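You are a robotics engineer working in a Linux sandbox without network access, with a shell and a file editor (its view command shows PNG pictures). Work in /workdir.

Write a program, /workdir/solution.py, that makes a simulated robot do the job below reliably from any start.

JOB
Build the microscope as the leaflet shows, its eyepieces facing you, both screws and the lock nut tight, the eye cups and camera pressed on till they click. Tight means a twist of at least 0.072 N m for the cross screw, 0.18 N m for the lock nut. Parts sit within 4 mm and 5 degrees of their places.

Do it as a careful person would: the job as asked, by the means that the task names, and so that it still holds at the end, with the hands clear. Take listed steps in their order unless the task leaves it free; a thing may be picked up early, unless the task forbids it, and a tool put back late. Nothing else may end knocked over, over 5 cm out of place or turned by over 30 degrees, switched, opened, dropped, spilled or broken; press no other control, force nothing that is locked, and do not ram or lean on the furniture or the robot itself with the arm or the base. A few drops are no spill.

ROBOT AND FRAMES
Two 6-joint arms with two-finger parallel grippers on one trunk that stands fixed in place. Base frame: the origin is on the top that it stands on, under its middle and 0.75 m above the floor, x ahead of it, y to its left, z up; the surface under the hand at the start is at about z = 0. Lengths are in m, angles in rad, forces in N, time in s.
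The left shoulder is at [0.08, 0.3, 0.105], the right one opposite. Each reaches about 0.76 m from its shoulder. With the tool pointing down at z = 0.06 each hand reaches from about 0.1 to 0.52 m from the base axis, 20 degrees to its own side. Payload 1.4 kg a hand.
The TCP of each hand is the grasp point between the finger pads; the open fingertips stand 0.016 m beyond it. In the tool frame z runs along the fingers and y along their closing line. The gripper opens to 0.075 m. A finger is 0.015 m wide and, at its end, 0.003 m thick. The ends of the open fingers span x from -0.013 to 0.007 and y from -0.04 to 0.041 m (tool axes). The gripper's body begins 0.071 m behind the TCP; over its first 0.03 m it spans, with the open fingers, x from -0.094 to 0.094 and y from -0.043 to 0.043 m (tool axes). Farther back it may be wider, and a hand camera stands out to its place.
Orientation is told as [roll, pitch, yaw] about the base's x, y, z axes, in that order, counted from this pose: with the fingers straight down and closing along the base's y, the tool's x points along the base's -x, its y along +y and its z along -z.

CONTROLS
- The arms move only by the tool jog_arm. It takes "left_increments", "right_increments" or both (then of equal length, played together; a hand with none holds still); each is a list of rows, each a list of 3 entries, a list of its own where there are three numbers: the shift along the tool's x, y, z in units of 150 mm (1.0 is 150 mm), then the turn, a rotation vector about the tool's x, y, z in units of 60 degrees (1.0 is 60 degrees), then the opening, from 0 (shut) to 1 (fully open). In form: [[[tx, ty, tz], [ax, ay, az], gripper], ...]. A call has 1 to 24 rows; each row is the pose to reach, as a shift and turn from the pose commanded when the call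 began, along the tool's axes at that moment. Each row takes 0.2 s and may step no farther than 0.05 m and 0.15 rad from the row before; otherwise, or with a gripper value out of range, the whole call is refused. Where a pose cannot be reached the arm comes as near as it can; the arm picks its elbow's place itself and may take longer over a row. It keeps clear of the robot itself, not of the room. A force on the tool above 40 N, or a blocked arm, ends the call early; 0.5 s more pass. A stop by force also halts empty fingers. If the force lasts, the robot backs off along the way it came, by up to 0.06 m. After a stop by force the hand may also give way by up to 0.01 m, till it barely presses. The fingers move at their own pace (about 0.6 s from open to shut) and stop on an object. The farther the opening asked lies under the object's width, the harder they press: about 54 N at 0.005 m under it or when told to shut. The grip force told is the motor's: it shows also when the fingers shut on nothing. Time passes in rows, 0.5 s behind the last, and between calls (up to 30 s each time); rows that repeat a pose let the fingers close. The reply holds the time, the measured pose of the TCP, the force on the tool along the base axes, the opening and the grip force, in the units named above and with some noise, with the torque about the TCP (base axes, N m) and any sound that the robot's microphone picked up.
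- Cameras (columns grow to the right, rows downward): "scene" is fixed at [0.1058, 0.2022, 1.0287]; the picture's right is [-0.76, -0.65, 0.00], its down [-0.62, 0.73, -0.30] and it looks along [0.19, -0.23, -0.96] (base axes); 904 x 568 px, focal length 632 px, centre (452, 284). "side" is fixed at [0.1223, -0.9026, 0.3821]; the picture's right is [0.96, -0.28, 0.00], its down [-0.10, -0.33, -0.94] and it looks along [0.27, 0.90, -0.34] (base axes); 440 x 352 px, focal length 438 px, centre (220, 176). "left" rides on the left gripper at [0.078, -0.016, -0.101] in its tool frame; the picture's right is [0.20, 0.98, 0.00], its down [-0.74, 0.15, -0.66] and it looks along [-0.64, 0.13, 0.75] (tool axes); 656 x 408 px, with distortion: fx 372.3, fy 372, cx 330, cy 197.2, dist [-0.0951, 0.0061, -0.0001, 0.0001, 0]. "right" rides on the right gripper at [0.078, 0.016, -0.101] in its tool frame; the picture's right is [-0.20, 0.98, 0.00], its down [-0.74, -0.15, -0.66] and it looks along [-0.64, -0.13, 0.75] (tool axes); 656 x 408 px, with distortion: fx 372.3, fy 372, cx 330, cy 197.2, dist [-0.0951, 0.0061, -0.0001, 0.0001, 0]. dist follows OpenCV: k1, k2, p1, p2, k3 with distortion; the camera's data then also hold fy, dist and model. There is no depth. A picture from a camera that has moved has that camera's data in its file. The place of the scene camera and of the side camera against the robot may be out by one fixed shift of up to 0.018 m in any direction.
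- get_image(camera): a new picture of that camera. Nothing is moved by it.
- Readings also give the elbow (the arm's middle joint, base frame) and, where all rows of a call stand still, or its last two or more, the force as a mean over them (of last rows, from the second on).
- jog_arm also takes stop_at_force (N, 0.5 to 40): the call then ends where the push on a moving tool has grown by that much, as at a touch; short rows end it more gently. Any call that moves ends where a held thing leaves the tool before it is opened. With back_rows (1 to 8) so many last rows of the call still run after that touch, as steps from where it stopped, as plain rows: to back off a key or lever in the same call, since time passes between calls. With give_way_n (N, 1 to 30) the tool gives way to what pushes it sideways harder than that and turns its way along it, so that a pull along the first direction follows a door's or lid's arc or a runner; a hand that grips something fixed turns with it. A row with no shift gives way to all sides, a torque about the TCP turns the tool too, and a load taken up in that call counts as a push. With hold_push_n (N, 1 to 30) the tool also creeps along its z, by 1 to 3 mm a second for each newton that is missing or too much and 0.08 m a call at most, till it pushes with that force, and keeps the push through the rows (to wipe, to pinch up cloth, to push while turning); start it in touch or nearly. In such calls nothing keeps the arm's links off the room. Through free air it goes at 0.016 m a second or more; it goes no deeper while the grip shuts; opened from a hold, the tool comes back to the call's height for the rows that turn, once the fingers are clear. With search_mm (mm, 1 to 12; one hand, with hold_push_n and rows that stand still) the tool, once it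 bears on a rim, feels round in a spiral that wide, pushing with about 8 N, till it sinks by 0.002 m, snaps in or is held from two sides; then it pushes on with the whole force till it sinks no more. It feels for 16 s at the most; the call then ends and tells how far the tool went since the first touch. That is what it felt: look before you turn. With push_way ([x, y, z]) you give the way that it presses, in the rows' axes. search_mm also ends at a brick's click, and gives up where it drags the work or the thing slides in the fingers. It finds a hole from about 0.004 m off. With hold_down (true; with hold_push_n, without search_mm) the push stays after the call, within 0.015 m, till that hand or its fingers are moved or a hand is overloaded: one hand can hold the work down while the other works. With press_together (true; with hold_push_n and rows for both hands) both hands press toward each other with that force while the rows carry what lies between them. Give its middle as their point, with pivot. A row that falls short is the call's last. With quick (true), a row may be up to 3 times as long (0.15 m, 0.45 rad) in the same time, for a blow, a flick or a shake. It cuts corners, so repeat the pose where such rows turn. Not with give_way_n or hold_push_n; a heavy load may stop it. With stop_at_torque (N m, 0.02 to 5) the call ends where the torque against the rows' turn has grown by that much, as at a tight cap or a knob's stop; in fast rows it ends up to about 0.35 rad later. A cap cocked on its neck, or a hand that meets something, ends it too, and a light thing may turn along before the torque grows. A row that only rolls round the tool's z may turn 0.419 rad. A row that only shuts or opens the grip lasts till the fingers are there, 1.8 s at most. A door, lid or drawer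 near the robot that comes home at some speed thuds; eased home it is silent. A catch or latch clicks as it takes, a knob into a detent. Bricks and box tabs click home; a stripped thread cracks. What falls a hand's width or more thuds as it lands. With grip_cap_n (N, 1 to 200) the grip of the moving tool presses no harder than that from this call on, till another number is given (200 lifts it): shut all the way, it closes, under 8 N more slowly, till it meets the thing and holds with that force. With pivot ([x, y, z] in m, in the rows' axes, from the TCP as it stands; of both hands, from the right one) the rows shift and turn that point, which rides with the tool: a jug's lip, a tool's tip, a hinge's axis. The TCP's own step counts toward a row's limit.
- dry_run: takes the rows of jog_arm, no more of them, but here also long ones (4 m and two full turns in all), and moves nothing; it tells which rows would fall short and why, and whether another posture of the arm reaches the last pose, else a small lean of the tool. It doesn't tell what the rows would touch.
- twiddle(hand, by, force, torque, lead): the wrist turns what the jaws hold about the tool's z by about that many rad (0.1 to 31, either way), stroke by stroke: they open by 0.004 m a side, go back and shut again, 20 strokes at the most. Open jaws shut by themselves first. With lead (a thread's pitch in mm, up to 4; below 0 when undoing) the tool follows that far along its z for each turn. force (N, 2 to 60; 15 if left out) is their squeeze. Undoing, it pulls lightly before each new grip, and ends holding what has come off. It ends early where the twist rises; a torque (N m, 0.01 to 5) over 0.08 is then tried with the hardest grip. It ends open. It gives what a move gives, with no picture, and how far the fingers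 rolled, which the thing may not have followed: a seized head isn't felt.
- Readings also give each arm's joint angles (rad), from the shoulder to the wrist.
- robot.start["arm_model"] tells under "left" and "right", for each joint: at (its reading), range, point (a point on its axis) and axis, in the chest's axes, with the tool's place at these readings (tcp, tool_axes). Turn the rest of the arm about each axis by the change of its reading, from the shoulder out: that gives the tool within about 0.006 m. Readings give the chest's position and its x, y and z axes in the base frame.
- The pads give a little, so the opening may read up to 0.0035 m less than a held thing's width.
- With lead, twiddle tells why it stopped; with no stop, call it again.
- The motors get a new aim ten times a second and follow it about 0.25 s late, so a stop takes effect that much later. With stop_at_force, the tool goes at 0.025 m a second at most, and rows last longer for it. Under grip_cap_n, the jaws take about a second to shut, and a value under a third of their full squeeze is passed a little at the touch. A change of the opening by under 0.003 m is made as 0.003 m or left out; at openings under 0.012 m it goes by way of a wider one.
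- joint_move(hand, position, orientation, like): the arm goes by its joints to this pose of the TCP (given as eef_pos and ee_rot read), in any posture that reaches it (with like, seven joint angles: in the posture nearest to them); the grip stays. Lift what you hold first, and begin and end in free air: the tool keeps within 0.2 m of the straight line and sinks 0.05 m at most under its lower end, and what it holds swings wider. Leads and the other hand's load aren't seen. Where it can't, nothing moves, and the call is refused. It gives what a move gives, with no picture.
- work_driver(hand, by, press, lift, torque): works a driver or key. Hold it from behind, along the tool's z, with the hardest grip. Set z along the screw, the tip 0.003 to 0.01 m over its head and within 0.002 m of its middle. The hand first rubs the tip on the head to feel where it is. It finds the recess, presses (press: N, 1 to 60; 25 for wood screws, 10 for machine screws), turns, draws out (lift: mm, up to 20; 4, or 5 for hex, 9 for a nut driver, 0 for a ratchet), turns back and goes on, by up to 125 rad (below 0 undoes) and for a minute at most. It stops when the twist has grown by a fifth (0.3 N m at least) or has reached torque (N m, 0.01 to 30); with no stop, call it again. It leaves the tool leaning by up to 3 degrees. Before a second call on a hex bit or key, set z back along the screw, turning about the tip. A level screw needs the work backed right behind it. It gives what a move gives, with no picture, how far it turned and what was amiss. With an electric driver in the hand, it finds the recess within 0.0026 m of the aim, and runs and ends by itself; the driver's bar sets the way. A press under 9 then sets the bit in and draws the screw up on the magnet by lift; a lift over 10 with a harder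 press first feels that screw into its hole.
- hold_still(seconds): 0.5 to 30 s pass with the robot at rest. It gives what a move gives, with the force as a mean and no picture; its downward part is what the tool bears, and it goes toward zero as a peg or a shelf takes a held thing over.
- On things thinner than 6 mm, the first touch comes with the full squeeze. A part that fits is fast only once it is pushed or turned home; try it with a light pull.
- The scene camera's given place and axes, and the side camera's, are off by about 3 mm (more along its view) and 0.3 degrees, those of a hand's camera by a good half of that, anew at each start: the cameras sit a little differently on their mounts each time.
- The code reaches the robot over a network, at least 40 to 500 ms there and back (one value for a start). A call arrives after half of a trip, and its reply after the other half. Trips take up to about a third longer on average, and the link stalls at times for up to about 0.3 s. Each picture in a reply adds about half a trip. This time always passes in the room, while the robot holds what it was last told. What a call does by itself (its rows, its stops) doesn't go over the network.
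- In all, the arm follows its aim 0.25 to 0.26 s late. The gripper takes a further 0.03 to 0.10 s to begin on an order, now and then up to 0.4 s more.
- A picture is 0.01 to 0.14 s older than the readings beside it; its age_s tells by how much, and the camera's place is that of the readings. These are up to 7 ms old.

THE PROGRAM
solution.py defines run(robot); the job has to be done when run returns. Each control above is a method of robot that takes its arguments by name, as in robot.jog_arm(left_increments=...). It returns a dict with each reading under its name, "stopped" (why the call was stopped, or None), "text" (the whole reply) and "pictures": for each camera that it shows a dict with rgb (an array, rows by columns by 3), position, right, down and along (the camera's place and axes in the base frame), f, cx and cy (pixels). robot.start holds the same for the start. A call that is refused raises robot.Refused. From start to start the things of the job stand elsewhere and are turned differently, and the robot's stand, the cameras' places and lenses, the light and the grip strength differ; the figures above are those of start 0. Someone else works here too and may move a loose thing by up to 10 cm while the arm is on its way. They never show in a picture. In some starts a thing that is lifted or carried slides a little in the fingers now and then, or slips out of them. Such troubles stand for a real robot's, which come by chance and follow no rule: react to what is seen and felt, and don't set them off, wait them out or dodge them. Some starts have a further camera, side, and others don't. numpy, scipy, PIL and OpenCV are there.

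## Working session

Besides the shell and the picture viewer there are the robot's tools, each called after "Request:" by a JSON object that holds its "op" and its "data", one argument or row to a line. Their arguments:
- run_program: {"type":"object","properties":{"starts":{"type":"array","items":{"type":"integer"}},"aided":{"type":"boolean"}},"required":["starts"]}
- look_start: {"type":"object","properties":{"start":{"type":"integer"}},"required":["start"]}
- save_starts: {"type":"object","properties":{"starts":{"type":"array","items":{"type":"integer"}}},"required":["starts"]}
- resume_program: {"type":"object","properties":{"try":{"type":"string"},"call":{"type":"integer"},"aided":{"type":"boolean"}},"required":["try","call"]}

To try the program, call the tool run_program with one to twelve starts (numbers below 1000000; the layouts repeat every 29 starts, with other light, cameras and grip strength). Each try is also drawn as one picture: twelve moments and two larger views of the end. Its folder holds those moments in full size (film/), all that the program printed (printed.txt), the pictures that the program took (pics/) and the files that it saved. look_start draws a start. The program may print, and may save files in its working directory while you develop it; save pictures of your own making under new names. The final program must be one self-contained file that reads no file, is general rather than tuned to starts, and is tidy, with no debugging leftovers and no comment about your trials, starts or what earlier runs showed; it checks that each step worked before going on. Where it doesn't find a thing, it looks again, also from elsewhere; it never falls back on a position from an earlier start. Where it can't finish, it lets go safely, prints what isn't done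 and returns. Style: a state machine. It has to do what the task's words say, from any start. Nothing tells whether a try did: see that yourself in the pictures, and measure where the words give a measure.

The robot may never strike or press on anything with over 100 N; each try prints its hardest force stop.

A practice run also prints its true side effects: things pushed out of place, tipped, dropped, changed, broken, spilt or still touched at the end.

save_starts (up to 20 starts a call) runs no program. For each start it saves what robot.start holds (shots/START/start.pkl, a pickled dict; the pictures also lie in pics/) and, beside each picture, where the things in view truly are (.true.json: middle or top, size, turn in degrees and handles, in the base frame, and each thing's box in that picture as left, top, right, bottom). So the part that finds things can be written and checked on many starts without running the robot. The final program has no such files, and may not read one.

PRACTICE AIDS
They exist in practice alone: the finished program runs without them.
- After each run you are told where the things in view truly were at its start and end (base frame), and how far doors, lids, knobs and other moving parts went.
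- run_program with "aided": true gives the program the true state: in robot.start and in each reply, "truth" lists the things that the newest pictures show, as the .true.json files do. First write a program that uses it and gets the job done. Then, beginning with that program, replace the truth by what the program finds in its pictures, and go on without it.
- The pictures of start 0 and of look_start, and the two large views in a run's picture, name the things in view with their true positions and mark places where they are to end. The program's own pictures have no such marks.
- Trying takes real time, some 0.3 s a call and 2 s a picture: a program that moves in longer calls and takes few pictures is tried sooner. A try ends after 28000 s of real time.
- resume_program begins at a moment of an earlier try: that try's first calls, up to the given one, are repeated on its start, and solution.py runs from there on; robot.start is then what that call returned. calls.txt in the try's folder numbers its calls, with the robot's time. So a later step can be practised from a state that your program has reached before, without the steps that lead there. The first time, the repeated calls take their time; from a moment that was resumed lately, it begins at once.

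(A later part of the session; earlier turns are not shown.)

```bash
cd /workdir; cat src/k_hands.py
```

```text
from j_arm import *
# ---------------------------------------------------------------------------------------------
# Looking, picking and putting.

POSTURES = [rz(heading * DEG) @ ry(-lean * DEG) @ DOWN @ rz(roll * DEG)
            for heading in range(0, 360, 20) for lean in (0, 15, 30, 45) for roll in (0, 45, -45, 90, -90, 135, -135, 180)
            if lean or not roll]
LOOKOUTS = np.array([(0.5, 0.3), (0.2, 0.3), (0.18, 0.1), (0.45, 0.1), (0.47, -0.12), (0.17, -0.1), (0.18, -0.29), (0.48, -0.3)])


class Hands:
    def __init__(self, robot):
        self.robot, self.world = robot, World(robot.start)
        self.arms = {hand: Arm(robot, self.world, hand) for hand in HANDS}

    def look(self, camera, steady=None):
        reply = self.robot.get_image(camera=camera)
        data = reply["pictures"][camera]
        self.world.listen(reply)
        if camera in self.arms:
            self.arms[camera].read_picture(data)
        return self.world.follow(self.world.view(data, camera), steady)

    def look_at_load(self, arm, steady=False):
        """Tells how well the held thing is seen, if enough of it is in sight. It may have slid or swung between the pads."""
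        thing, spot = arm.held, arm.grasp.spot
        view, size = self.look(arm.hand, thing if steady else None), min(thing.shape.radius, 0.035)
        if view.quality.get(thing, 1.0) < (SEEN if steady else 0.55) and thing.kind is not SCREW:
            down, A = -arm.tool.T[2, :3] * (1, 0, 1), adjoint(inv(thing.local) @ pose(spot))
            poses = [pose(down * drop) @ about(spot, ry(angle * DEG)) @ thing.local for drop in (0, 0.35 * size) for angle in (0, -12, 12, -24, 24)]
            self.world.seek(view, thing, poses, A @ spread(np.array([0.12 * size, 0.5 * MM, 0.12 * size]), np.array([1, 4, 1])) @ A.T)
        return view.quality.get(thing, SEEN) if view.amount.get(thing, 0.0) > 15 else SEEN

    def park(self, hand):
        arm = self.arms[hand]
        if np.abs(arm.tool.q - PARK[hand]).max() > 0.1:
            arm.travel(PARK[hand], FULL, self.world.unknown_height())

    def park_both(self):
        for hand in sorted(HANDS, key=lambda hand: -norm(self.arms[hand].tool.q - PARK[hand])):
            self.park(hand)

    def use(self, hand):
        self.park(OTHER[hand])
        return self.arms[hand]

    def viewpoint(self, hand, point, distances, wish, floor=0.0):
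        """Joints at which the hand's camera looks at a point. wish gives a cost for the line of sight."""
        tool, options = self.world.tools[hand], []
        space = Space(self.world, hand, [(t.shape, t.T) for t in self.world.known()], True, floor)
        ray = MOUNT[hand][:3, :3] @ unit(np.array([0, -0.18, 1]))
        for k, distance in enumerate(distances):
            for R in POSTURES:
                T = pose(point) @ R @ pose(-MOUNT[hand][:3, 3] - ray * distance)
                q = tool.rough_joints(T) if T[2, 3] > floor + 0.03 else None
                if joint_room(q) > 0.1 and not self.world.refuses(hand, q):
                    options.append((wish(R[:3, :3] @ ray) + 0.15 * norm(q - tool.q) + 0.2 * k, len(options), q))
        return next((q for _, _, q in sorted(options)[:150] if min(space.gaps(q, FULL)) > 0.02), None)

    def inspect(self, point, wish, hand="right", distances=(0.17, 0.21, 0.26)):
        """Looks at a point from near by with a hand's camera."""
        q = self.viewpoint(hand, point, distances, wish)
        if q is not None:
            self.use(hand).travel(q, FULL)
        return self.look(hand)

    def search(self, camera, fallen=False):
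        search = Search(self.world, self.look(camera))
        search.run(fallen)
        return search.strangers

    def search_at(self, point, distance, slant=(0, 0), fallen=False):
        """Searches round a point of the table with a hand's camera. Gives the places of what it can't name."""
        floor, sight = self.world.unknown_height(), unit(np.r_[slant, -1.0])
        for hand in HANDS if point[1] < 0.08 else HANDS[::-1]:
            q = self.viewpoint(hand, np.r_[point[:2], 0], distance + np.arange(4) * 0.05, lambda ray: angle_between(ray, sight), floor)
            if q is not None:
                self.use(hand).travel(q, FULL, floor)
                return self.search(hand, fallen)
        return []

    def survey(self):
        """Looks over the whole table."""
        for camera in ("scene", *HANDS):
            search = Search(self.world, self.world.follow(self.world.view(self.robot.start["pictures"][camera], camera)))
            search.run()
        for hand, arm in self.arms.items():
            arm.play(joint_rows(hand, arm.tool.q, arm.tool.q - (0, 0.4, 0, 0, 0, 0)))
            self.park(hand)
        self.search("scene")
        self.find([self.world.base], np.array([0.35, -0.3]))
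        self.look_round()

    def look_round(self):
        for point in self.lookouts():
            self.search_at(point, 0.3)
        self.find(self.world.things[:-3], self.world.base.T[:2, 3])

    def lookouts(self):
        base = self.world.base
        return np.clip(LOOKOUTS + (0, base.T[1, 3] if base.known else -0.25), -0.75, 0.6)

    def find(self, things, near):
        """Searches round a place, then wherever something unnamed lies, from new sides till the things are found."""
        for distance, slant in ((0.26, (0, 0)), (0.2, (0.5, -0.4)), (0.24, (0.3, 0.7))):
            if all(thing.known for thing in things):
                return
            strangers, seen = self.search_at(near, distance, slant, True), [near]
            if not all(thing.known for thing in things):
                self.park_both()
                strangers += self.search("scene", True)
            while not all(thing.known for thing in things):
                places = [(norm(p[:2] - near) + cost, p[:2]) for group, cost in ((strangers, 0), (self.lookouts(), 0.3)) for p in group
                          if min(norm(p[:2] - other) for other in seen) > 0.07 and -0.02 < p[0] < 0.7]
                if not places:
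                    break
                seen.append(min(places, key=lambda place: place[0])[1])
                strangers += self.search_at(seen[-1], distance, slant, True)

    def forget(self, thing):
        """Takes a thing to be somewhere on the table near where it was. A hand that had it opens."""
        arm = next((arm for arm in self.arms.values() if arm.held is thing), None)
        thing.attach(None)
        thing.known = False
        if arm:
            arm.tool.load = 0.0
            arm.grip(min(arm.holding + 7 * MM, FULL))

    def examine(self, thing, step, skipped=0):
        """Looks at a fitted part till it has been seen well, first from where the hand is unless that is skipped. Tells how well.

        The height of a shallow part shows only from the side."""
        middle, best = apply(thing.T, thing.shape.centre), 0.0
        hand = max(HANDS, key=lambda hand: norm(self.arms[hand].tool.q - PARK[hand]))
        for other in self.world.built():
            other.loosen(other.play * np.outer(*[np.eye(6)[5]] * 2) / 4)
        wishes = (None, lambda ray: abs(ray[2] + (0.7 if step.spins else 0.3)), lambda ray: abs(ray[2] + 0.8) + abs(ray[1] - 0.4),
                  lambda ray: abs(ray[2] + 0.5) + abs(ray[1] + 0.6))
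        for k, wish in list(enumerate(wishes))[skipped:]:
            view = self.inspect(middle, wish) if wish else self.look(hand)
            if k and not view.shows(thing):
                poses = [step.seat @ shift(0, 0, z) @ rz(angle * DEG) for z in np.arange(0, step.depth + 5 * MM, 8 * MM)
                         for angle in ((0, -12, 12, -24, 24) if step.spins else (0,))]
                self.world.seek(view, thing, poses, thing.nudged())
            best = max(best, view.quality.get(thing, 0.0))
            note("result", view.quality.get(thing), view.amount.get(thing), step.offset(thing), np.sqrt(np.diag(thing.doubt(thing.parent))))
            if view.shows(thing) and (k or step.depth > 5 * MM):
                break
        if best < 0.3:
            raise Lost(thing)
        return best

    def finds_in_seat(self, thing, step, carrier):
        """Whether a part that was lost over its seat has dropped into it."""
        step.place(thing, carrier)
        with contextlib.suppress(Lost):
            if self.examine(thing, step, 1) > 0.6:
                return True
        self.forget(thing)
        return False

    def vouches(self, view, thing):
        """Whether a near view shows a thing where it is believed to be. A screw is easily mistaken, so it is checked anew."""
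        if thing.kind is SCREW and thing.loose and thing in view.quality:
            search = Search(self.world, view)
            if search.maps is not None:
                search.review(thing)
        return thing.known and view.shows(thing)

    def pick(self, thing, stance):
        arm = self.seize(thing, stance)
        arm.tool.load = thing.kind.mass
        arm.glide([pose(thing.rise) @ arm.tool.T], 5 * MM)

    def seize(self, thing, stance):
        """Shuts the fingers on a thing. One that the coming hand sees badly is first checked from above."""
        arm, grip, middle = self.use(stance.hand), stance.grip.T, apply(stance.T, thing.shape.centre)
        thing.relabel(min((thing.T @ turn for turn in thing.kind.turns), key=lambda T: norm(T - stance.T)))

        def goal(back):
            return pose(stance.way * back) @ thing.T @ grip

        def check_place():
            if np.linalg.norm(apply(thing.T, thing.kind.skin) - apply(stance.T, thing.kind.skin), axis=1).max() > 8 * MM:
                raise Trouble("the %s has moved" % thing.kind.name)

        def seen(checked):
            view = self.look(arm.hand, thing if checked else None)
            found = view.quality.get(thing, 1.0) > 0.2 if checked else self.vouches(view, thing)
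            check_place()
            return found

        grazing = unit((goal(0) @ MOUNT[arm.hand])[:3, 3] - middle)[2] < 0.45
        for checked in (True,) if grazing else (False, True):
            if checked and not self.vouches(self.inspect(middle, lambda ray: 2 * ray[2], arm.hand), thing):
                raise Lost(thing)
            check_place()
            arm.travel(arm.joints_for(goal(APPROACH)), stance.opening)
            if seen(checked):
                break
            if checked or not thing.known:
                raise Lost(thing)
        arm.settle(goal(APPROACH), 2 * MM)
        arm.glide([goal(14 * MM)])
        seen(True)
        arm.settle(goal(14 * MM), 1 * MM)
        arm.glide([goal(0)], 5 * MM)
        arm.settle(goal(0), 0.7 * MM)
        width = arm.grip(stance.grip.squash and stance.grip.width - stance.grip.squash, 200)
        note("grip", thing.kind.name, width, twist(inv(goal(0)) @ arm.tool.T))
        if abs(width - stance.grip.width + 1.5 * MM) > 3.5 * MM:
            arm.grip(stance.opening)
            arm.glide([goal(APPROACH)])
            raise Lost(thing)
        self.clasp(arm, thing, stance.grip)
        return arm

    def clasp(self, arm, thing, grip):
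        """Takes in that the closing fingers have centred the thing and squared it to themselves."""
        thing.attach(arm.tool)
        A = adjoint(inv(thing.local))
        thing.loosen(A @ spread(np.array([0.3, 3, 0.3]) * MM, np.array([2, 0.5, 2])) @ A.T)
        axes = np.eye(6)[[1, 3, 5]]
        arm.tool.measure(thing, axes @ twist(thing.local @ grip.T), np.diag([0.3 * MM, 0.5 * DEG, 0.5 * DEG]) ** 2, axes)
        arm.grasp, arm.holding = grip, arm.tool.width

    def release(self, arm, stance, parent):
        thing = arm.held
        thing.attach(parent)
        arm.tool.load = 0.0
        arm.grip(stance.opening)
        return thing

    def withdraw(self, arm, stance):
        T = arm.tool.T
        arm.glide([pose(stance.way * 8 * MM) @ T], 4 * MM)
        arm.glide([pose(stance.way * APPROACH) @ T])

    def put(self, stance):
        """Sets the held thing down on the table."""
        arm = self.arms[stance.hand]
        thing = arm.held

        def goal(height):
            return pose(UP * height) @ stance.T @ inv(thing.local)

        arm.travel(arm.joints_for(goal(HOVER)))
        self.look_at_load(arm)
        note("load", thing.kind.name, twist(thing.local @ stance.grip.T))
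        arm.settle(goal(HOVER), 2 * MM)
        arm.glide([goal(4 * MM), goal(-1.5 * MM)], 4 * MM)
        note("put", thing.kind.name, twist(inv(stance.T) @ thing.T))
        miss = apply(thing.T - stance.T, thing.shape.centre)
        if miss[2] > 4 * MM or norm(miss[:2]) > 6 * MM:
            self.world.table.shun(apply(stance.T, thing.shape.centre))
            arm.glide([pose(UP * HOVER) @ arm.tool.T], 5 * MM)
            raise Trouble("the %s does not come down on the table" % thing.kind.name)
        self.release(arm, stance, None)
        thing.put(shift(*(thing.T - stance.T)[:2, 3], 0) @ stance.T, 1.5 * MM, 2 if thing.kind.folds else 0.1)
        self.withdraw(arm, stance)
        self.look(arm.hand)

    def put_away(self, arm, pick):
        """Sets the held thing down, as it now lies in the fingers, on a free spot near where it came from."""
        planner, pick = Planner(self.world, arm.held), copy.copy(pick)
        pick.grip = arm.grasp.shifted(inv(arm.held.local))
        errand = planner.transfer([pick], planner.spots(pick.T[:3, 3]))
        if errand is None:
            raise Stuck("there is no place to put the %s down" % arm.held.kind.name)
        self.put(errand.goal)

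    def lower_and_open(self):
        """The last resort: a held thing is lowered till it rests on something, and let go."""
        for arm in self.arms.values():
            if arm.held:
                drop = apply(arm.held.T, arm.held.kind.skin)[:, 2].min()
                arm.glide([shift(0, 0, -drop) @ arm.tool.T], 5 * MM, stop_at_force=10)
                self.forget(arm.held)
```

```bash
cd /workdir; cat src/l_fit.py src/o_job.py
```

```text
from k_hands import *
# ---------------------------------------------------------------------------------------------
# Fitting a held part into or over its seat.


class Fitting:
    def __init__(self, hands, step, carrier, stance):
        self.hands, self.world, self.step, self.carrier, self.stance = hands, hands.world, step, carrier, stance
        self.arm = hands.arms[stance.hand]
        self.thing = self.arm.held
        self.seat = step.seat @ min(step.kind.turns, key=lambda turn: norm(carrier.T @ step.seat @ turn - stance.T))

    @property
    def axis(self):
        return (self.carrier.T @ self.seat)[:3, 2]

    def goal(self, height):
        return self.carrier.T @ self.seat @ shift(0, 0, height) @ inv(self.thing.local)

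    def offset(self):
        return twist(inv(self.carrier.T @ self.seat) @ self.thing.T)

    def look(self):
        """Near its seat, a part's shadow may be taken for it."""
        self.hands.look_at_load(self.arm, True)

    def slipped(self):
        slip = twist(self.thing.local @ self.stance.grip.T)
        return norm(slip[:3]) > 7 * MM or abs(slip[4]) > 12 * DEG

    def look_in_touch(self):
        """The wrist bends under a load, and the part may slide in the fingers."""
        tool = self.arm.tool
        tool.loosen(40 * tool.wobble())
        self.thing.loosen(loosely(self.thing.shape, 0.4 * MM, 0.7))
        self.carrier.loosen(self.carrier.play / 2)
        self.look()
        tool.loosen(40 * tool.wobble())

    def hover(self):
        arm, depth = self.arm, self.step.depth
        arm.glide([self.goal(depth + 4 * MM)], 4 * MM)
        self.look()
        arm.settle(self.goal(depth + 3 * MM), 0.35 * MM, self.thing.local[:3, 3], self.axis)
        note("hover", self.offset(), np.sqrt(np.diag(self.thing.doubt(self.carrier))), arm.force)

    def feel_round(self, millimetres):
        arm = self.arm
        arm.play([arm.aim] * 2, hold_push_n=6, push_way=(arm.aim[:3, :3].T @ -self.axis).tolist(), search_mm=millimetres)
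        arm.aim, arm.lead = arm.told, np.zeros(6)

    def sunk(self):
        self.look_in_touch()
        note("seen", self.offset() - [0, 0, self.step.depth, 0, 0, 0], self.arm.force)
        return self.step.depth - self.offset()[2]

    def insert(self):
        arm, step = self.arm, self.step
        self.world.clicked = False
        arm.travel(arm.joints_for(self.goal(step.depth + HOVER)))
        quality = self.hands.look_at_load(arm)
        note("load", self.thing.kind.name, quality, twist(self.thing.local @ self.stance.grip.T))
        if quality > 0.3 and not self.slipped():
            arm.settle(self.goal(step.depth + HOVER), 2 * MM, self.thing.local[:3, 3], self.axis)
            free = arm.force
            for attempt in range(6):
                self.hover()
                if (arm.force - free) @ self.axis > 11:
                    break
                if self.enter(attempt) and self.slide():
                    return
                self.back_off(4 * MM)
                if self.slipped():
                    break
            self.back_off(HOVER)
        if self.slipped():
            raise Trouble("the %s has slid in the fingers" % step.name)
        self.world.refused.append((arm.hand, arm.tool.q))
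        raise Trouble("the %s does not go in" % step.name)

    def back_off(self, height):
        self.arm.glide([pose(self.axis * max(self.step.depth + height - self.offset()[2], height / 2)) @ self.arm.tool.T], 4 * MM)
        self.look_in_touch()

    def enter(self, attempt):
        """Brings the part's end into the seat. Feeling round would tip a part that is held high, so that comes later."""
        arm, step = self.arm, self.step
        way, hard = min(step.depth - step.short, 5 * MM), not self.stance.grip.squash
        low = hard and self.stance.grip.T[2, 3] < 45 * MM
        if not (low and attempt):
            arm.glide([self.goal(step.depth - way - 2 * MM)], 1.5 * MM)
            note("probe", self.offset() - [0, 0, step.depth, 0, 0, 0], arm.force)
            if self.sunk() > 0.5 * way:
                return True
        if low or attempt > 1 and hard:
            self.feel_round(4 if low else 2)
        return self.sunk() > 0.5 * way

    def slide(self):
        """Takes the part the rest of the way, and tells whether it got there. A long seat guides the part by itself."""
        arm, step = self.arm, self.step
        while self.offset()[2] > step.short + 0.018:
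            height = self.offset()[2]
            arm.glide([pose(-self.axis * min(0.03, height - step.short - 0.008)) @ arm.tool.T], 6 * MM)
            self.look_in_touch()
            note("slid", self.offset(), arm.force)
            if self.offset()[2] > height - 5 * MM:
                return height < min(0.045, step.depth - 0.02)
        if step.depth > 0.03:
            arm.glide([pose(-self.axis * (self.offset()[2] + 2 * MM)) @ arm.tool.T], 3 * MM)
        else:
            arm.glide([self.goal(step.short - 2 * MM)], 3 * MM)
        self.look_in_touch()
        note("home", self.offset(), arm.force)
        return step.depth > 0.03 or self.offset()[2] < step.short + (5 * MM if step.clicks else 2.5 * MM)

    def straighten(self):
        """Turns a part that is in its seat to the right heading."""
        for _ in range(3):
            place = apply(self.thing.T, (0, 0, 0))
            self.arm.glide([about(place, nudge(np.r_[0, 0, 0, -self.axis * self.offset()[5]])) @ self.arm.tool.T], 2 * MM)
            self.arm.keep_aim(self.arm.tool.T)
            self.look_in_touch()
            note("straightened", self.offset(), self.arm.force)
            if abs(self.offset()[5]) < 1 * DEG:
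                break

    def let_go(self):
        """A part that spins would be turned by a wrist that springs back, so the hand first eases off."""
        arm, step = self.arm, self.step
        if step.spins:
            arm.glide([pose(self.axis * 0.5 * MM) @ arm.tool.T])
        self.hands.release(arm, self.stance, self.carrier)
        step.place(self.thing, self.carrier)
        self.hands.withdraw(arm, self.stance)


class Pressing:
    """Presses a part that sits on the head home with the fingertips."""

    OPENING, FORCES = 26 * MM, (5, 9, 13, 17, 21, 25, 29)

    def __init__(self, hands, step, thing):
        self.hands, self.step, self.thing = hands, step, thing
        stances = Planner(hands.world, thing).in_place()
        if not stances:
            raise Stuck("no hand has room to press the %s" % step.name)
        stance = min(stances, key=lambda stance: stance.cost + 10 * max(0.05 - self.room(stance), 0))
        note("pressing", desc(stance), self.room(stance))
        self.arm = hands.use(stance.hand)
        thing.relabel(stance.T)
        corners = apply(stance.grip.T, TIP_CORNERS)
        tip = np.average(corners, 0, np.exp(-corners[:, 2] / MM))
        self.touch = pose(UP * thing.shape.high[2] - tip) @ stance.grip.T

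    def room(self, stance):
        """How far the command stays from the joints' limits in a firm push."""
        tool = self.hands.world.tools[stance.hand]
        q = tool.rough_joints(stance.T @ shift(0, 0, 0.015) @ stance.grip.T)
        return -1.0 if q is None else joint_room(q + tool.leading(q, FINGERTIP, -24 * stance.T[:3, 2]))

    def goal(self, height):
        return self.thing.T @ shift(0, 0, height) @ self.touch

    def look(self):
        tool, head = self.arm.tool, self.thing.parent
        tool.loosen(40 * tool.wobble())
        head.loosen(head.play / 2)
        self.hands.look(self.arm.hand)

    def run(self):
        """Pushes harder and harder till the click is heard. The push aims at the head's axis, or the head would spin."""
        arm, world = self.arm, self.hands.world
        arm.travel(arm.joints_for(self.goal(HOVER + 8 * MM)), self.OPENING)
        for height, tolerance in ((12 * MM, 1.5 * MM), (4 * MM, 0.7 * MM)):
            self.hands.look(arm.hand)
            arm.glide([self.goal(height)], 5 * MM)
            arm.settle(self.goal(height), tolerance, FINGERTIP, self.thing.T[:3, 2])
        start, axis, place = self.goal(-1 * MM), self.thing.T[:3, 2], self.thing.T[:3, 3]
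        inward = unit((self.thing.parent.T[:3, 3] - apply(start, FINGERTIP)) * (1, 1, 0))
        way, aside, pushes = inward * norm(axis[:2]) - UP * axis[2], np.zeros(3), []
        for force in self.FORCES:
            pushes += [arm.command(pose(aside) @ start, way * (force - less)) for less in (4, 2, 0)]
            going = arm.play(pushes[-3:] + pushes[-1:] * 2)
            self.look()
            drift, slide = self.thing.T[:3, 3] - place, apply(arm.tool.T - start, FINGERTIP)
            drift, slide = (v - axis * (axis @ v) for v in (drift, slide))
            aside -= 0.7 * drift
            note("pressed", force, self.step.offset(self.thing), drift * 1000, slide * 1000, arm.force)
            if world.clicked or not going or max(norm(drift), norm(slide)) > 10 * MM:
                break
        arm.play(pushes[::-2] + [arm.command(pose(axis * height) @ start) for height in (0, 4 * MM, 10 * MM, HOVER + 8 * MM)])
from n_base import *
# ---------------------------------------------------------------------------------------------
# The job, as a state machine. Each state is a method that gives the next one.


class Job:
    MOST_TROUBLES, MOST_ERRANDS, MOST_TRIES = 12, 25, 4

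    def __init__(self, robot):
        self.robot, self.hands = robot, Hands(robot)
        self.world = self.hands.world
        self.built, self.tries, self.undone = {"base": self.world.base}, collections.Counter(), []
        self.errand = self.trouble = None
        self.troubles = self.errands = 0
        self.state = self.survey

    @property
    def step(self):
        return next((step for step in STEPS if step.name not in self.built), None)

    @property
    def carrier(self):
        return self.built[self.step.carrier]

    @property
    def parts(self):
        """The things that may serve for the step in hand."""
        return [thing for thing in self.world.things if thing.kind is self.step.kind and thing not in self.built.values()]

    @property
    def fitted(self):
        """The part that has been put in its place but not yet accepted."""
        return next((thing for thing in self.parts if thing.known and thing.parent is self.carrier), None)

    @property
    def askew(self):
        """The first step whose part may have spun out of line."""
        for step in STEPS:
            thing = self.built.get(step.name)
            if step.spins and thing and self.tries["straightening", step.name] < self.MOST_TRIES:
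                if abs(step.offset(thing)[5]) + math.sqrt(thing.doubt(thing.parent)[5, 5]) > 3 * DEG:
                    return step
        return None

    def run(self):
        while self.state:
            try:
                self.state = self.state()
            except (Trouble, self.robot.Refused) as trouble:
                note("TROUBLE", trouble)
                self.trouble, self.troubles = trouble, self.troubles + getattr(trouble, "weight", 1)
                self.state = self.recover if self.troubles < self.MOST_TROUBLES else self.give_up
            checkpoint(self)

    def survey(self):
        self.hands.survey()
        return self.plan

    def plan(self):
        world, step = self.world, self.step
        self.need([world.base])
        if step is FACING_STEP and not self.fitted and abs(misheading(world.base)) > 16 * DEG and self.errands < self.MOST_ERRANDS:
            return self.face
        if self.askew:
            return self.straighten
        if step is None:
            return self.finish
        if self.fitted:
            return self.check
        self.need(self.parts)
        errand = step.thread and self.errands < 4 and Turning(self.hands, step, self.carrier, self.parts[0]).clearing()
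        return self.start(errand or Fetching(world, step, self.carrier).errand(self.errands < 3))

    def need(self, things):
        if not any(thing.known for thing in things):
            self.hands.find(things[:1], things[0].T[:2, 3])
            if not things[0].known:
                raise Stuck("no %s is found" % things[0].kind.name)

    def start(self, errand):
        self.errand, self.errands = errand, self.errands + 1
        if errand is None or self.errands > self.MOST_ERRANDS:
            raise Stuck("there is no way to get at the %s" % self.step.name)
        note("errand", self.step.name, errand.thing.kind.name, errand.fits, desc(errand.pick), desc(errand.goal), errand.goal.T[:2, 3])
        return self.take

    def face(self):
        """Turns the base to face the robot, once the parts round it are cleared away."""
        facing = Facing(self.hands, self.built["column"])
        errand = facing.clearing()
        if errand:
            return self.start(errand)
        self.errands += 1
        facing.stroke()
        if abs(misheading(self.world.base)) < 16 * DEG:
            self.errands = self.troubles = 0
        return self.plan

    def take(self):
        self.hands.pick(self.errand.thing, self.errand.pick)
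        return self.fit if self.errand.fits else self.set_down

    def set_down(self):
        self.hands.put(self.errand.goal)
        return self.plan

    def fit(self):
        fitting = Fitting(self.hands, self.step, self.carrier, self.errand.goal)
        fitting.insert()
        fitting.let_go()
        self.trouble = None
        return self.check

    def check(self):
        """Looks whether the part sits in its place. One that doesn't is taken off and fitted anew."""
        step, thing = self.step, self.fitted
        self.hands.examine(thing, step)
        if self.askew:
            return self.straighten
        if not step.is_home(thing):
            thing.loosen(loosely(thing.shape, 1 * MM, np.array([2, 2, 0.1])))
            self.hands.examine(thing, step, 2)
        if not step.is_home(thing):
            thing.rise = (self.carrier.T @ step.seat)[:3, 2] * (max(step.depth - step.offset(thing)[2], 0) + HOVER)
            thing.attach(None)
            raise Trouble("the %s is not home" % step.name)
        if step.clicks and not self.world.clicked:
            return self.press
        return self.turn if step.thread else self.accept

    def press(self):
        step, thing = self.step, self.fitted
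        self.tries["pressing", step.name] += 1
        if self.tries["pressing", step.name] > self.MOST_TRIES:
            self.undone.append("the click of the " + step.name)
            return self.accept
        Pressing(self.hands, step, thing).run()
        thing.loosen(spread(0.7 * MM, 0.1))
        return self.check

    def turn(self):
        Turning(self.hands, self.step, self.carrier, self.fitted).run(self.trouble is not None)
        return self.accept

    def accept(self):
        step, thing = self.step, self.fitted
        step.seat_in_belief(thing)
        self.built[step.name], self.trouble, self.troubles, self.errands = thing, None, 0, 0
        self.world.refused.clear()
        self.tries.clear()
        return self.plan

    def straighten(self):
        step = self.askew
        thing = self.built[step.name]
        self.tries["straightening", step.name] += 1
        self.hands.examine(thing, step, 1)
        stance = abs(step.offset(thing)[5]) > 2 * DEG and turning_stance(self.world, thing)
        note("straighten", step.name, step.offset(thing), stance and desc(stance))
        if stance:
            self.hands.seize(thing, stance)
            fitting = Fitting(self.hands, step, self.built[step.carrier], stance)
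            fitting.straighten()
            fitting.let_go()
            self.hands.examine(thing, step, 1)
            step.seat_in_belief(thing)
        return self.plan

    def recover(self):
        if isinstance(self.trouble, Lost):
            self.seek(self.trouble.thing)
        elif isinstance(self.trouble, Stuck):
            self.world.refused.clear()
            self.doubt_parts()
            self.hands.look_round()
        self.empty_hands()
        return self.plan

    def doubt_parts(self):
        """Looks from near by whether the parts for the step in hand lie where they are believed to."""
        for thing in self.parts if self.step else ():
            if thing.known and thing.loose:
                view = self.hands.inspect(apply(thing.T, thing.shape.centre), lambda ray: 2 * ray[2], "right" if thing.T[1, 3] < 0.08 else "left")
                if not self.hands.vouches(view, thing):
                    self.world.doubt_in(thing)

    def seek(self, thing):
        if thing not in self.built.values() or len(self.built) == 1:
            over_seat = thing.parent and thing in self.parts and norm((inv(self.carrier.T @ self.step.seat) @ thing.T)[:2, 3]) < 0.02
            self.hands.forget(thing)
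            if not (over_seat and self.hands.finds_in_seat(thing, self.step, self.carrier)):
                self.hands.find([thing], thing.T[:2, 3])

    def empty_hands(self):
        """Puts a held part back where it came from; a built one is let go where it is."""
        for arm in self.hands.arms.values():
            step = next((step for step in STEPS if arm.held and self.built.get(step.name) is arm.held), None)
            if step:
                arm.held.attach(self.built[step.carrier])
                arm.grip(min(arm.tool.width + 7 * MM, FULL))
            elif arm.held:
                self.hands.put_away(arm, self.errand.pick)

    def give_up(self):
        for action in (self.empty_hands, self.hands.lower_and_open, self.hands.park_both):
            with contextlib.suppress(Trouble, self.robot.Refused):
                action()
        print("Stopped because %s." % self.trouble)
        return self.report

    def finish(self):
        self.hands.park_both()
        return self.report

    def report(self):
        for step in STEPS:
            if step.name not in self.built:
                self.undone.append("the " + step.name)
            elif step.spins and abs(step.offset(self.built[step.name])[5]) > 5 * DEG:
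                self.undone.append("the heading of the " + step.name)
        print("Not done: %s." % ", ".join(self.undone) if self.undone else "The microscope is built.")


def run(robot):
    Job(robot).run()


def checkpoint(job):
    pass
```

```bash
cd /workdir; cat src/i_plan.py src/h_space.py
```

```text
from h_space import *
# ---------------------------------------------------------------------------------------------
# Choosing grips, and places on the table to change them.

APPROACH = 40 * MM
BODY_GAP, JOINT_GAP = 4 * MM, 0.07
LOW_POINTS = np.array([(x * MM, y * MM, z * MM, 1) for x, z in ((7, 16), (-6, 16), (-94, -59), (90, -100)) for y in (3, -3)]).T


class Stance:
    """A hand at a part: the part's pose, the grip, the way in which the open hand comes and goes, and the poses it passes."""

    def __init__(self, hand, T, grip, way, opening, poses, cost):
        self.hand, self.T, self.grip, self.way, self.opening, self.poses = hand, T, grip, way, opening, poses
        self.cost = cost + grip.cost + 0.15 * (hand == "left")

    def against(self, thing):
        """The same stance, taken as a grip on this thing in its present pose."""
        stance = copy.copy(self)
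        stance.grip, stance.T = self.grip.shifted(inv(thing.T) @ self.T @ self.grip.T), thing.T
        return stance


def cheapest(options):
    return sorted(filter(None, options), key=lambda option: option.cost)


@functools.lru_cache(None)
def sound_grips(kind):
    """The grips in which nothing but the pads meets the part."""
    def sound(grip):
        balls = moved(grip.T, hand_balls("right", grip.width + 2.5 * MM))
        d = kind.shape.distance(balls[:, :3]) - balls[:, 3] * (balls[:, 3] > 5 * MM)
        return d.min() > 0 and d[2 * len(FINGER):].min() > BODY_GAP
    return [grip for grip in kind.grips if sound(grip)]


class Planner:
    """Plans the handling of one thing. The things in ignored count as taken away."""

    def __init__(self, world, thing, ignored=()):
        self.world, self.thing, self.kind = world, thing, thing.kind
        self.others = [(t.shape, t.T) for t in world.known() if t is not thing and t not in ignored]
        self.spaces = {hand: Space(world, hand, self.others, True) for hand in HANDS}
        self.grips = sound_grips(self.kind)

    def strain(self, hand, T):
        """What a tool pose costs the joints; infinite where they don't reach it."""
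        q = self.world.tools[hand].rough_joints(T)
        room = joint_room(q)
        if room < JOINT_GAP or self.world.refuses(hand, q):
            return math.inf
        return 0.03 / room + 0.1 * abs(q[4]) + 0.05 * abs(q[5]) + 0.2 * max(1.1 - q[2], 0)

    def near(self, hand, T):
        return norm(apply(T, self.kind.shape.centre) - ROOT[hand]) < 0.76 + self.kind.shape.radius

    def crowding(self, hand, poses, opening):
        """What the nearness of things costs along these tool poses; infinite where the hand meets one."""
        space, worst = self.spaces[hand], 0.0
        for T in poses:
            q = space.tool.rough_joints(T)
            if joint_room(q) < JOINT_GAP - 0.03:
                return math.inf
            finger, body, _ = space.gaps(q, opening, T=T)
            if finger < self.kind.gap or body < BODY_GAP:
                return math.inf
            worst = max(worst, 0.3 * MM / (finger - self.kind.gap + 0.8 * MM) + 3 * MM / body)
        return worst

    def reaches(self, hand, T, grip, rise):
        """The part's like poses in which a hand reaches a grip over the table, with the strain; the easiest first."""
        poses = T @ np.array(self.kind.turns)
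        tips = (poses @ grip.T)[:, 2] @ (LOW_POINTS + np.outer((0, grip.width / 2, 0, 0), np.sign(LOW_POINTS[1])))
        found = []
        for P in poses[tips.min(1) > self.kind.gap - 0.5 * MM]:
            strain = self.strain(hand, P @ grip.T)
            if strain < math.inf:
                found.append((strain + self.strain(hand, pose(rise) @ P @ grip.T), P))
        return sorted((option for option in found if option[0] < math.inf), key=lambda option: option[0])

    def stance(self, hand, T, grip, rise, options=None):
        """The best way to stand at the part in pose T, from where it can be raised by the vector rise."""
        for strain, P in options or self.reaches(hand, T, grip, rise):
            tool = P @ grip.T
            lifted = [pose(rise * s) @ tool for s in np.linspace(0, 1, int(norm(rise) / 0.02) + 2)]
            cost = self.crowding(hand, lifted, grip.width)
            for gape in (16 * MM, 7 * MM) if cost < math.inf else ():
                opening = min(grip.width + gape, 75 * MM)
                for way in (-tool[:3, 2], unit(UP - tool[:3, 2]), UP):
                    poses = [pose(way * APPROACH * s) @ tool for s in (0, 0.3, 0.6, 1)]
                    balls = np.vstack([moved(inv(P) @ X, hand_balls(hand, opening)) for X in poses])
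                    if (self.kind.shape.distance(balls[:, :3]) - balls[:, 3]).min() > 1.5 * MM:
                        coming = self.crowding(hand, poses, opening)
                        if coming < math.inf:
                            return Stance(hand, P, grip, way, opening, lifted + poses, strain / 2 + max(cost, coming) + 2 * MM / gape)
        return None

    def picks(self, hand, T, grips, most, rise=UP * HOVER):
        """Up to so many stances from which the part in pose T can be lifted, the best first."""
        found = []
        reached = [(grip, self.reaches(hand, T, grip, rise)) for grip in grips if self.near(hand, T)]
        for grip, options in sorted((r for r in reached if r[1]), key=lambda r: r[0].cost + r[1][0][0] / 2):
            found += filter(None, [self.stance(hand, T, grip, rise, options)])
            if len(found) == most:
                break
        return cheapest(found)

    def all_picks(self):
        return cheapest(s for hand in HANDS for s in self.picks(hand, self.thing.T, self.grips, 8, self.thing.rise))

    def in_place(self):
        """The stances at a part that is only to be turned or pressed where it sits."""
        return cheapest(s for hand in HANDS for s in self.picks(hand, self.thing.T, self.grips, 16, UP * MM))

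    def blindness(self, stance, step):
        """How unsure the hand's camera leaves the end of a part that hangs over its seat."""
        T = stance.T @ shift(0, 0, step.depth - step.short + 4 * MM)
        tool, picture = T @ stance.grip.T, self.world.blank(stance.hand, stance.grip.width)
        back = inv(tool @ MOUNT[stance.hand])
        bodies = [(self.kind.shape, T)] + [(t.shape, t.T) for t in self.world.built()]
        seen, firmness = [(shape, back @ X) for shape, X in bodies], np.zeros((2, 6, 6))
        for k, (shape, X) in enumerate(seen):
            if picture.may_show(apply(X, shape.centre), shape.radius):
                edges = Edges(picture, seen, k)
                J = edges.jacobian(picture, X) @ adjoint(inv(bodies[k][1]) @ T)
                firmness[min(k, 1)] += (J.T * edges.weight * edges.plain) @ J * 0.2
        A = adjoint(inv(T) @ tool)
        priors = [A @ spread(metres, degrees) @ A.T for metres, degrees in ((1 * MM, 2), (2 * MM, 0.5))]
        doubt = sum(np.linalg.inv(np.linalg.inv(P) + H) for P, H in zip(priors, firmness))
        return math.sqrt(doubt[0, 0] + doubt[1, 1])

    def fittings(self, hand, seat, step, grips):
        """The stances at which the part can be brought home to its seat, the best first."""
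        rise = seat[:3, 2] * (step.depth - step.short + HOVER)
        found = list(filter(None, [self.stance(hand, seat @ shift(0, 0, step.short), grip, rise) for grip in grips if self.near(hand, seat)]))
        for stance in found:
            stance.blind = self.blindness(stance, step)
            stance.cost += stance.blind / MM
        return cheapest(found)

    def spots(self, near):
        """Free places on the table, the nearest to a point and the roomiest first."""
        size = min(self.kind.shape.high[:2] - self.kind.shape.centre[:2])
        points = self.world.table.clear_points(size + 0.015)
        balls = np.c_[points[:, :2], np.full(len(points), 0.08), np.zeros(len(points))]
        room = np.full(len(points), 0.09)
        for shape, T in self.others + ROBOT:
            for z in (0.004, 0.03):
                balls[:, 2] = z
                room = np.minimum(room, shape.distance(apply(inv(T), balls[:, :3])) + (0.0 if shape.high[2] > 0.03 else 0.01))
        order = np.argsort(np.linalg.norm(points[:, :2] - near[:2], axis=1) - 3 * room)
        spots = []
        for p in points[order[room[order] > size + 0.02]]:
            if all(norm(p - other) > 0.035 for other in spots):
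                spots.append(p)
        return spots

    def rests(self, spot):
        """The poses in which the part can stand on a spot with room round it."""
        count = 12 // (self.kind.folds or (1 if self.kind.rests[0][2, 2] < 0.9 else 12))
        centre = self.kind.shape.centre * (1, 1, 0)
        poses = [pose(spot) @ rz(k * math.pi / 6) @ self.kind.rests[0] @ pose(-centre) for k in range(count)]
        skin = np.c_[self.kind.skin, np.zeros(len(self.kind.skin))]
        return [T for T in poses if self.spaces["right"].distances(moved(shift(0, 0, 0.02) @ T, skin)).min() > 0.012
                and min(shape.distance(apply(inv(X) @ T, self.kind.skin)).min() for shape, X in self.others) > 0.012]

    def transfer(self, picks, spots, onward=()):
        """An errand that sets the part down on a spot, such that it can be taken from there for one of the onward stances."""
        for spot in spots[:60]:
            found = []
            for T in self.rests(spot):
                puts = ((pick, self.stance(pick.hand, T, pick.grip, UP * HOVER)) for pick in picks)
                later = cheapest(s for hand in HANDS for s in self.picks(hand, T, [o.grip for o in onward if o.hand == hand], 1))
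                pick, put = next((pair for pair in puts if pair[1]), (None, None)) if later or not onward else (None, None)
                if put:
                    found.append(Errand(self.thing, pick, put, False, sum(s.cost for s in later[:1])))
            if found:
                return cheapest(found)[0]
        return None


class Errand:
    """A thing to pick up, and the stance in which it is fitted or else set down."""

    def __init__(self, thing, pick, goal, fits, cost=0.0):
        self.thing, self.pick, self.goal, self.fits, self.cost = thing, pick, goal, fits, pick.cost + goal.cost + cost


class Fetching:
    """Chooses the next errand for a step: the fitting itself, a change of grip, or clearing something away."""

    def __init__(self, world, step, carrier):
        self.world, self.step, self.seat = world, step, carrier.T @ step.seat
        self.loose = world.movable()
        self.planners = [Planner(world, thing) for thing in self.loose if thing.kind is step.kind]

    def fittings(self, planner):
        return cheapest(s for hand in HANDS for s in planner.fittings(hand, self.seat, self.step, planner.grips))

    def direct(self, planner, fittings):
        goals = {(s.hand, s.grip): s for s in fittings}
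        return cheapest(Errand(planner.thing, pick, goals[hand, pick.grip], True) for hand in HANDS
                        for pick in planner.picks(hand, planner.thing.T, [s.grip for s in fittings if s.hand == hand], 6, planner.thing.rise))

    def regrip(self, planner, onward):
        spots = planner.spots((planner.thing.T[:3, 3] + self.world.base.T[:3, 3]) / 2)
        return cheapest([planner.transfer(planner.all_picks, spots, onward)] if planner.all_picks else [])

    def errand(self, choosy):
        """A choosy search changes the grip where that gives a clearly better fitting."""
        fittings = [self.fittings(planner) for planner in self.planners]
        if not any(fittings):
            return clearing(self.world, self.fittings(Planner(self.world, self.planners[0].thing, self.loose)))
        for slack in (0.6, math.inf) if choosy else (math.inf,):
            for way in (self.direct, self.regrip):
                found = cheapest(errand for planner, options in zip(self.planners, fittings) if options
                                 for errand in way(planner, [s for s in options if s.cost < options[0].cost + slack]))
                if found:
                    return found[0]
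        for planner in self.planners:
            errand = clearing(self.world, Planner(self.world, planner.thing, self.loose).all_picks, [planner.thing])
            if errand:
                return errand
        return None


def turning_stance(world, thing):
    """A stance from which a part can be turned in its seat: at an eye cup on it, or else at the part itself."""
    for handle in [t for t in world.built() if t.parent is thing and t.kind is CUP] + [thing]:
        for stance in Planner(world, handle).in_place():
            stance = stance.against(thing)
            if handle is thing or abs(stance.grip.T[0, 1]) > 0.8:
                return stance
    return None


def clearing(world, stances, kept=(), depth=2):
    """An errand that takes a part out of the way of one of these stances."""
    options = []
    for stance in stances:
        tool = world.tools[stance.hand]
        balls = np.vstack([tool.balls(tool.rough_joints(T), stance.opening) for T in stance.poses])
        things = [t for t in world.movable() if t not in kept and touches(t, balls, BODY_GAP)]
        if things:
            options.append((len(things) + 0.5 * stance.cost, things, balls))
    for _, things, balls in sorted(options, key=lambda option: option[0])[:4]:
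        errand = removal(world, things, balls, kept, depth)
        if errand:
            return errand
    return None


def touches(thing, balls, gap):
    return (thing.shape.distance(apply(inv(thing.T), balls[:, :3])) - balls[:, 3]).min() < gap


def removal(world, things, balls, kept=(), depth=2):
    """An errand that moves one of these things to where it is clear of the balls, or that makes room for doing so."""
    for thing in things:
        planner, size = Planner(world, thing), thing.shape.radius + 0.02
        low = np.vstack([balls[balls[:, 2] - balls[:, 3] < thing.shape.high[2] + 0.02][::5], (*world.base.T[:3, 3], 0.15)])
        spots = [p for p in planner.spots(thing.T[:3, 3]) if (np.linalg.norm(low[:, :2] - p[:2], axis=1) - low[:, 3]).min() > size]
        errand = planner.all_picks and planner.transfer(planner.all_picks, spots)
        if errand:
            return errand
    for thing in things if depth else ():
        errand = clearing(world, Planner(world, thing, world.movable()).all_picks, [*kept, thing], depth - 1)
        if errand:
            return errand
    return None
from h_find import *
# ---------------------------------------------------------------------------------------------
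# Keeping clear of things, and paths round them.

FAR, ROOMY = 0.03, 0.014
PARK = {"right": np.array([-1.2, -0.3, 1.6, 1.0, 0, 0]), "left": np.array([1.2, -0.3, 1.6, 1.0, 0, 0])}


class Space:
    """What one arm has to keep clear of: the table up to a floor, these (shape, pose) pairs and the other arm."""

    def __init__(self, world, hand, bodies, parked=False, floor=0.0):
        self.tool, other = world.tools[hand], world.tools[OTHER[hand]]
        self.table, self.floor, self.rng = world.table, floor, world.rng
        frames = other.frames(PARK[other.hand] if parked else other.q)
        self.other = np.vstack([arm_balls(frames), [*apply(frames[5], (-0.02, 0, -0.07)), 0.11]])
        self.bodies = [(shape, inv(T)) for shape, T in [*bodies, (TRUNK, np.eye(4)), *ROBOT]]
        self.centres = np.array([apply(inv(back), shape.centre) for shape, back in self.bodies])
        self.radii = np.array([shape.radius for shape, _ in self.bodies])

    def distances(self, balls, count=None):
        """How far each ball is from the first count bodies, up to FAR."""
        P, r = balls[:, :3], balls[:, 3]
        d = np.minimum(self.table.distances(P) - r, FAR)
        middle = (P.min(0) + P.max(0)) / 2
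        reach = (np.linalg.norm(P - middle, axis=1) + r).max() + FAR
        for k in np.flatnonzero((np.linalg.norm(self.centres - middle, axis=1) < self.radii + reach)[:count]):
            shape, back = self.bodies[k]
            outside = np.maximum(np.abs(apply(back, P) - shape.centre) - (shape.high - shape.centre), 0)
            j = np.flatnonzero(np.sqrt((outside * outside).sum(1)) - r < d)
            if len(j):
                d[j] = np.minimum(d[j], shape.distance(apply(back, P[j])) - r[j])
        for *centre, radius in self.other[np.linalg.norm(self.other[:, :3] - middle, axis=1) < self.other[:, 3] + reach]:
            d = np.minimum(d, np.linalg.norm(P - centre, axis=1) - r - radius - 0.01)
        return d

    def gaps(self, q, opening, load=None, T=None):
        """The clearance of the fingers with their load, that of the rest of the arm, and the height over the floor."""
        frames = self.tool.frames(q)
        balls = hand_balls(self.tool.hand, opening)
        if load is not None:
            balls = np.vstack([np.c_[load, np.zeros(len(load))], balls])
        balls = moved(frames[5] if T is None else T, balls)
        d, n = self.distances(balls), len(PALM[self.tool.hand])
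        arm = arm_balls(frames)
        hand = moved(frames[5], PALM[self.tool.hand][-7:])
        own = np.linalg.norm(hand[:, None, :3] - arm[:8, :3], axis=2) - hand[:, 3:] - arm[:8, 3] + 0.01
        stretch = frames[0][:3, 0] @ (frames[4][:3, 3] - frames[0][:3, 3]) - 0.04
        body = min(d[-n:].min(), self.distances(arm[2:], -2).min(), own.min(), stretch)
        return d[:-n].min(), body, (balls[:, 2] - balls[:, 3]).min() - self.floor

    def retreat(self, q, opening, load):
        """Joint steps along the shortest straight way out of a tight place. The tool tilts where a joint is at its end."""
        T, gaps = forward(self.tool.hand, q), np.array(self.gaps(q, opening, load))
        low, high, found = np.minimum(q, JOINT_LOW + 0.05), np.maximum(q, JOINT_HIGH - 0.05), []
        for way in (-T[:3, 2], unit(UP - T[:3, 2]), UP, unit(-T[:3, 2] * (1, 1, 0))) if gaps[:2].min() < ROOMY else ():
            steps = [q]
            while len(steps) < 15:
                p, X = steps[-1], pose(way * 0.012 * len(steps)) @ T
                for _ in range(3):
                    J, error = joint_motions(self.tool.hand, p), twist(inv(forward(self.tool.hand, p)) @ X)
                    scale = np.array([1, 1, 1, 0.05, 0.05, 0.05])
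                    step = np.linalg.lstsq(J * scale[:, None], error * scale, rcond=None)[0]
                    J[:, (p + step < low) | (p + step > high)] = 0
                    p = p + np.linalg.lstsq(J * scale[:, None], error * scale, rcond=None)[0]
                now = np.array(self.gaps(p, opening, load))
                if (now < np.minimum(gaps - 1.5 * MM, ROOMY)).any() or np.abs(p - steps[-1]).max() > 0.15 or joint_room(p) < 0:
                    break
                steps.append(p)
                if now[:2].min() > ROOMY:
                    found.append(steps[1:])
                    break
        return min(found, key=len, default=[])

    def path(self, start, goal, opening, load=None):
        """Joint waypoints from start to goal, or None."""
        direct = self.route(start, goal, opening, load, 0)
        if direct:
            return direct
        first, last = ([q] + self.retreat(q, opening, load) for q in (start, goal))
        middle = self.route(first[-1], last[-1], opening, load, 600)
        return middle and first[1:] + middle + last[-2::-1]

    def route(self, start, goal, opening, load, attempts):
        """Grows random trees from both ends till they meet. The room asked for grows with the distance from the ends."""
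        ends = np.array([start, goal])
        tight = np.array([self.gaps(q, opening, load) for q in ends]) - 0.5 * MM

        def free(q):
            away = np.abs(ends - q).max(1, keepdims=True)
            return (self.gaps(q, opening, load) >= np.minimum(tight + 0.04 * away, ROOMY).min(0)).all()

        def joined(a, b):
            n = int(np.abs(b - a) @ (0.5, 0.5, 0.4, 0.25, 0.2, 0.13) / 0.012) + 1
            return all(free(a + (b - a) * (k + 1) / n) for k in sorted(range(n), key=lambda k: -((k + 1) & -(k + 1))))

        if joined(start, goal):
            return [goal]
        rng, trees = self.rng, ([(start, None)], [(goal, None)])
        for attempt in range(attempts):
            side = attempt % 2
            here, there = (tree[rng.integers(len(tree))][0] for tree in (trees[side], trees[1 - side]))
            aim = here + (there - here) * rng.uniform(0, 0.7)
            aim = aim + rng.normal((0, -0.15, -0.1, -0.1, 0, 0), 0.08 + attempt / 400)
            aim, tips = np.clip(aim, JOINT_LOW + 0.08, JOINT_HIGH - 0.08), []
            for tree in (trees[side], trees[1 - side]):
                node = min(tree, key=lambda node: norm(node[0] - aim))
                if not joined(node[0], aim):
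                    break
                tips.append((aim, node))
                tree.append(tips[-1])
            if len(tips) == 2:
                first, second = (chain(tip) for tip in tips[::1 - 2 * side])
                points = first[::-1] + second[1:]
                kept = [0]
                while kept[-1] < len(points) - 1:
                    i = kept[-1]
                    kept.append(next(j for j in range(len(points) - 1, i, -1) if j == i + 1 or joined(points[i], points[j])))
                return [points[i] for i in kept[1:]]
        return None


def chain(node):
    return [node[0]] + (chain(node[1]) if node[1] else [])
```

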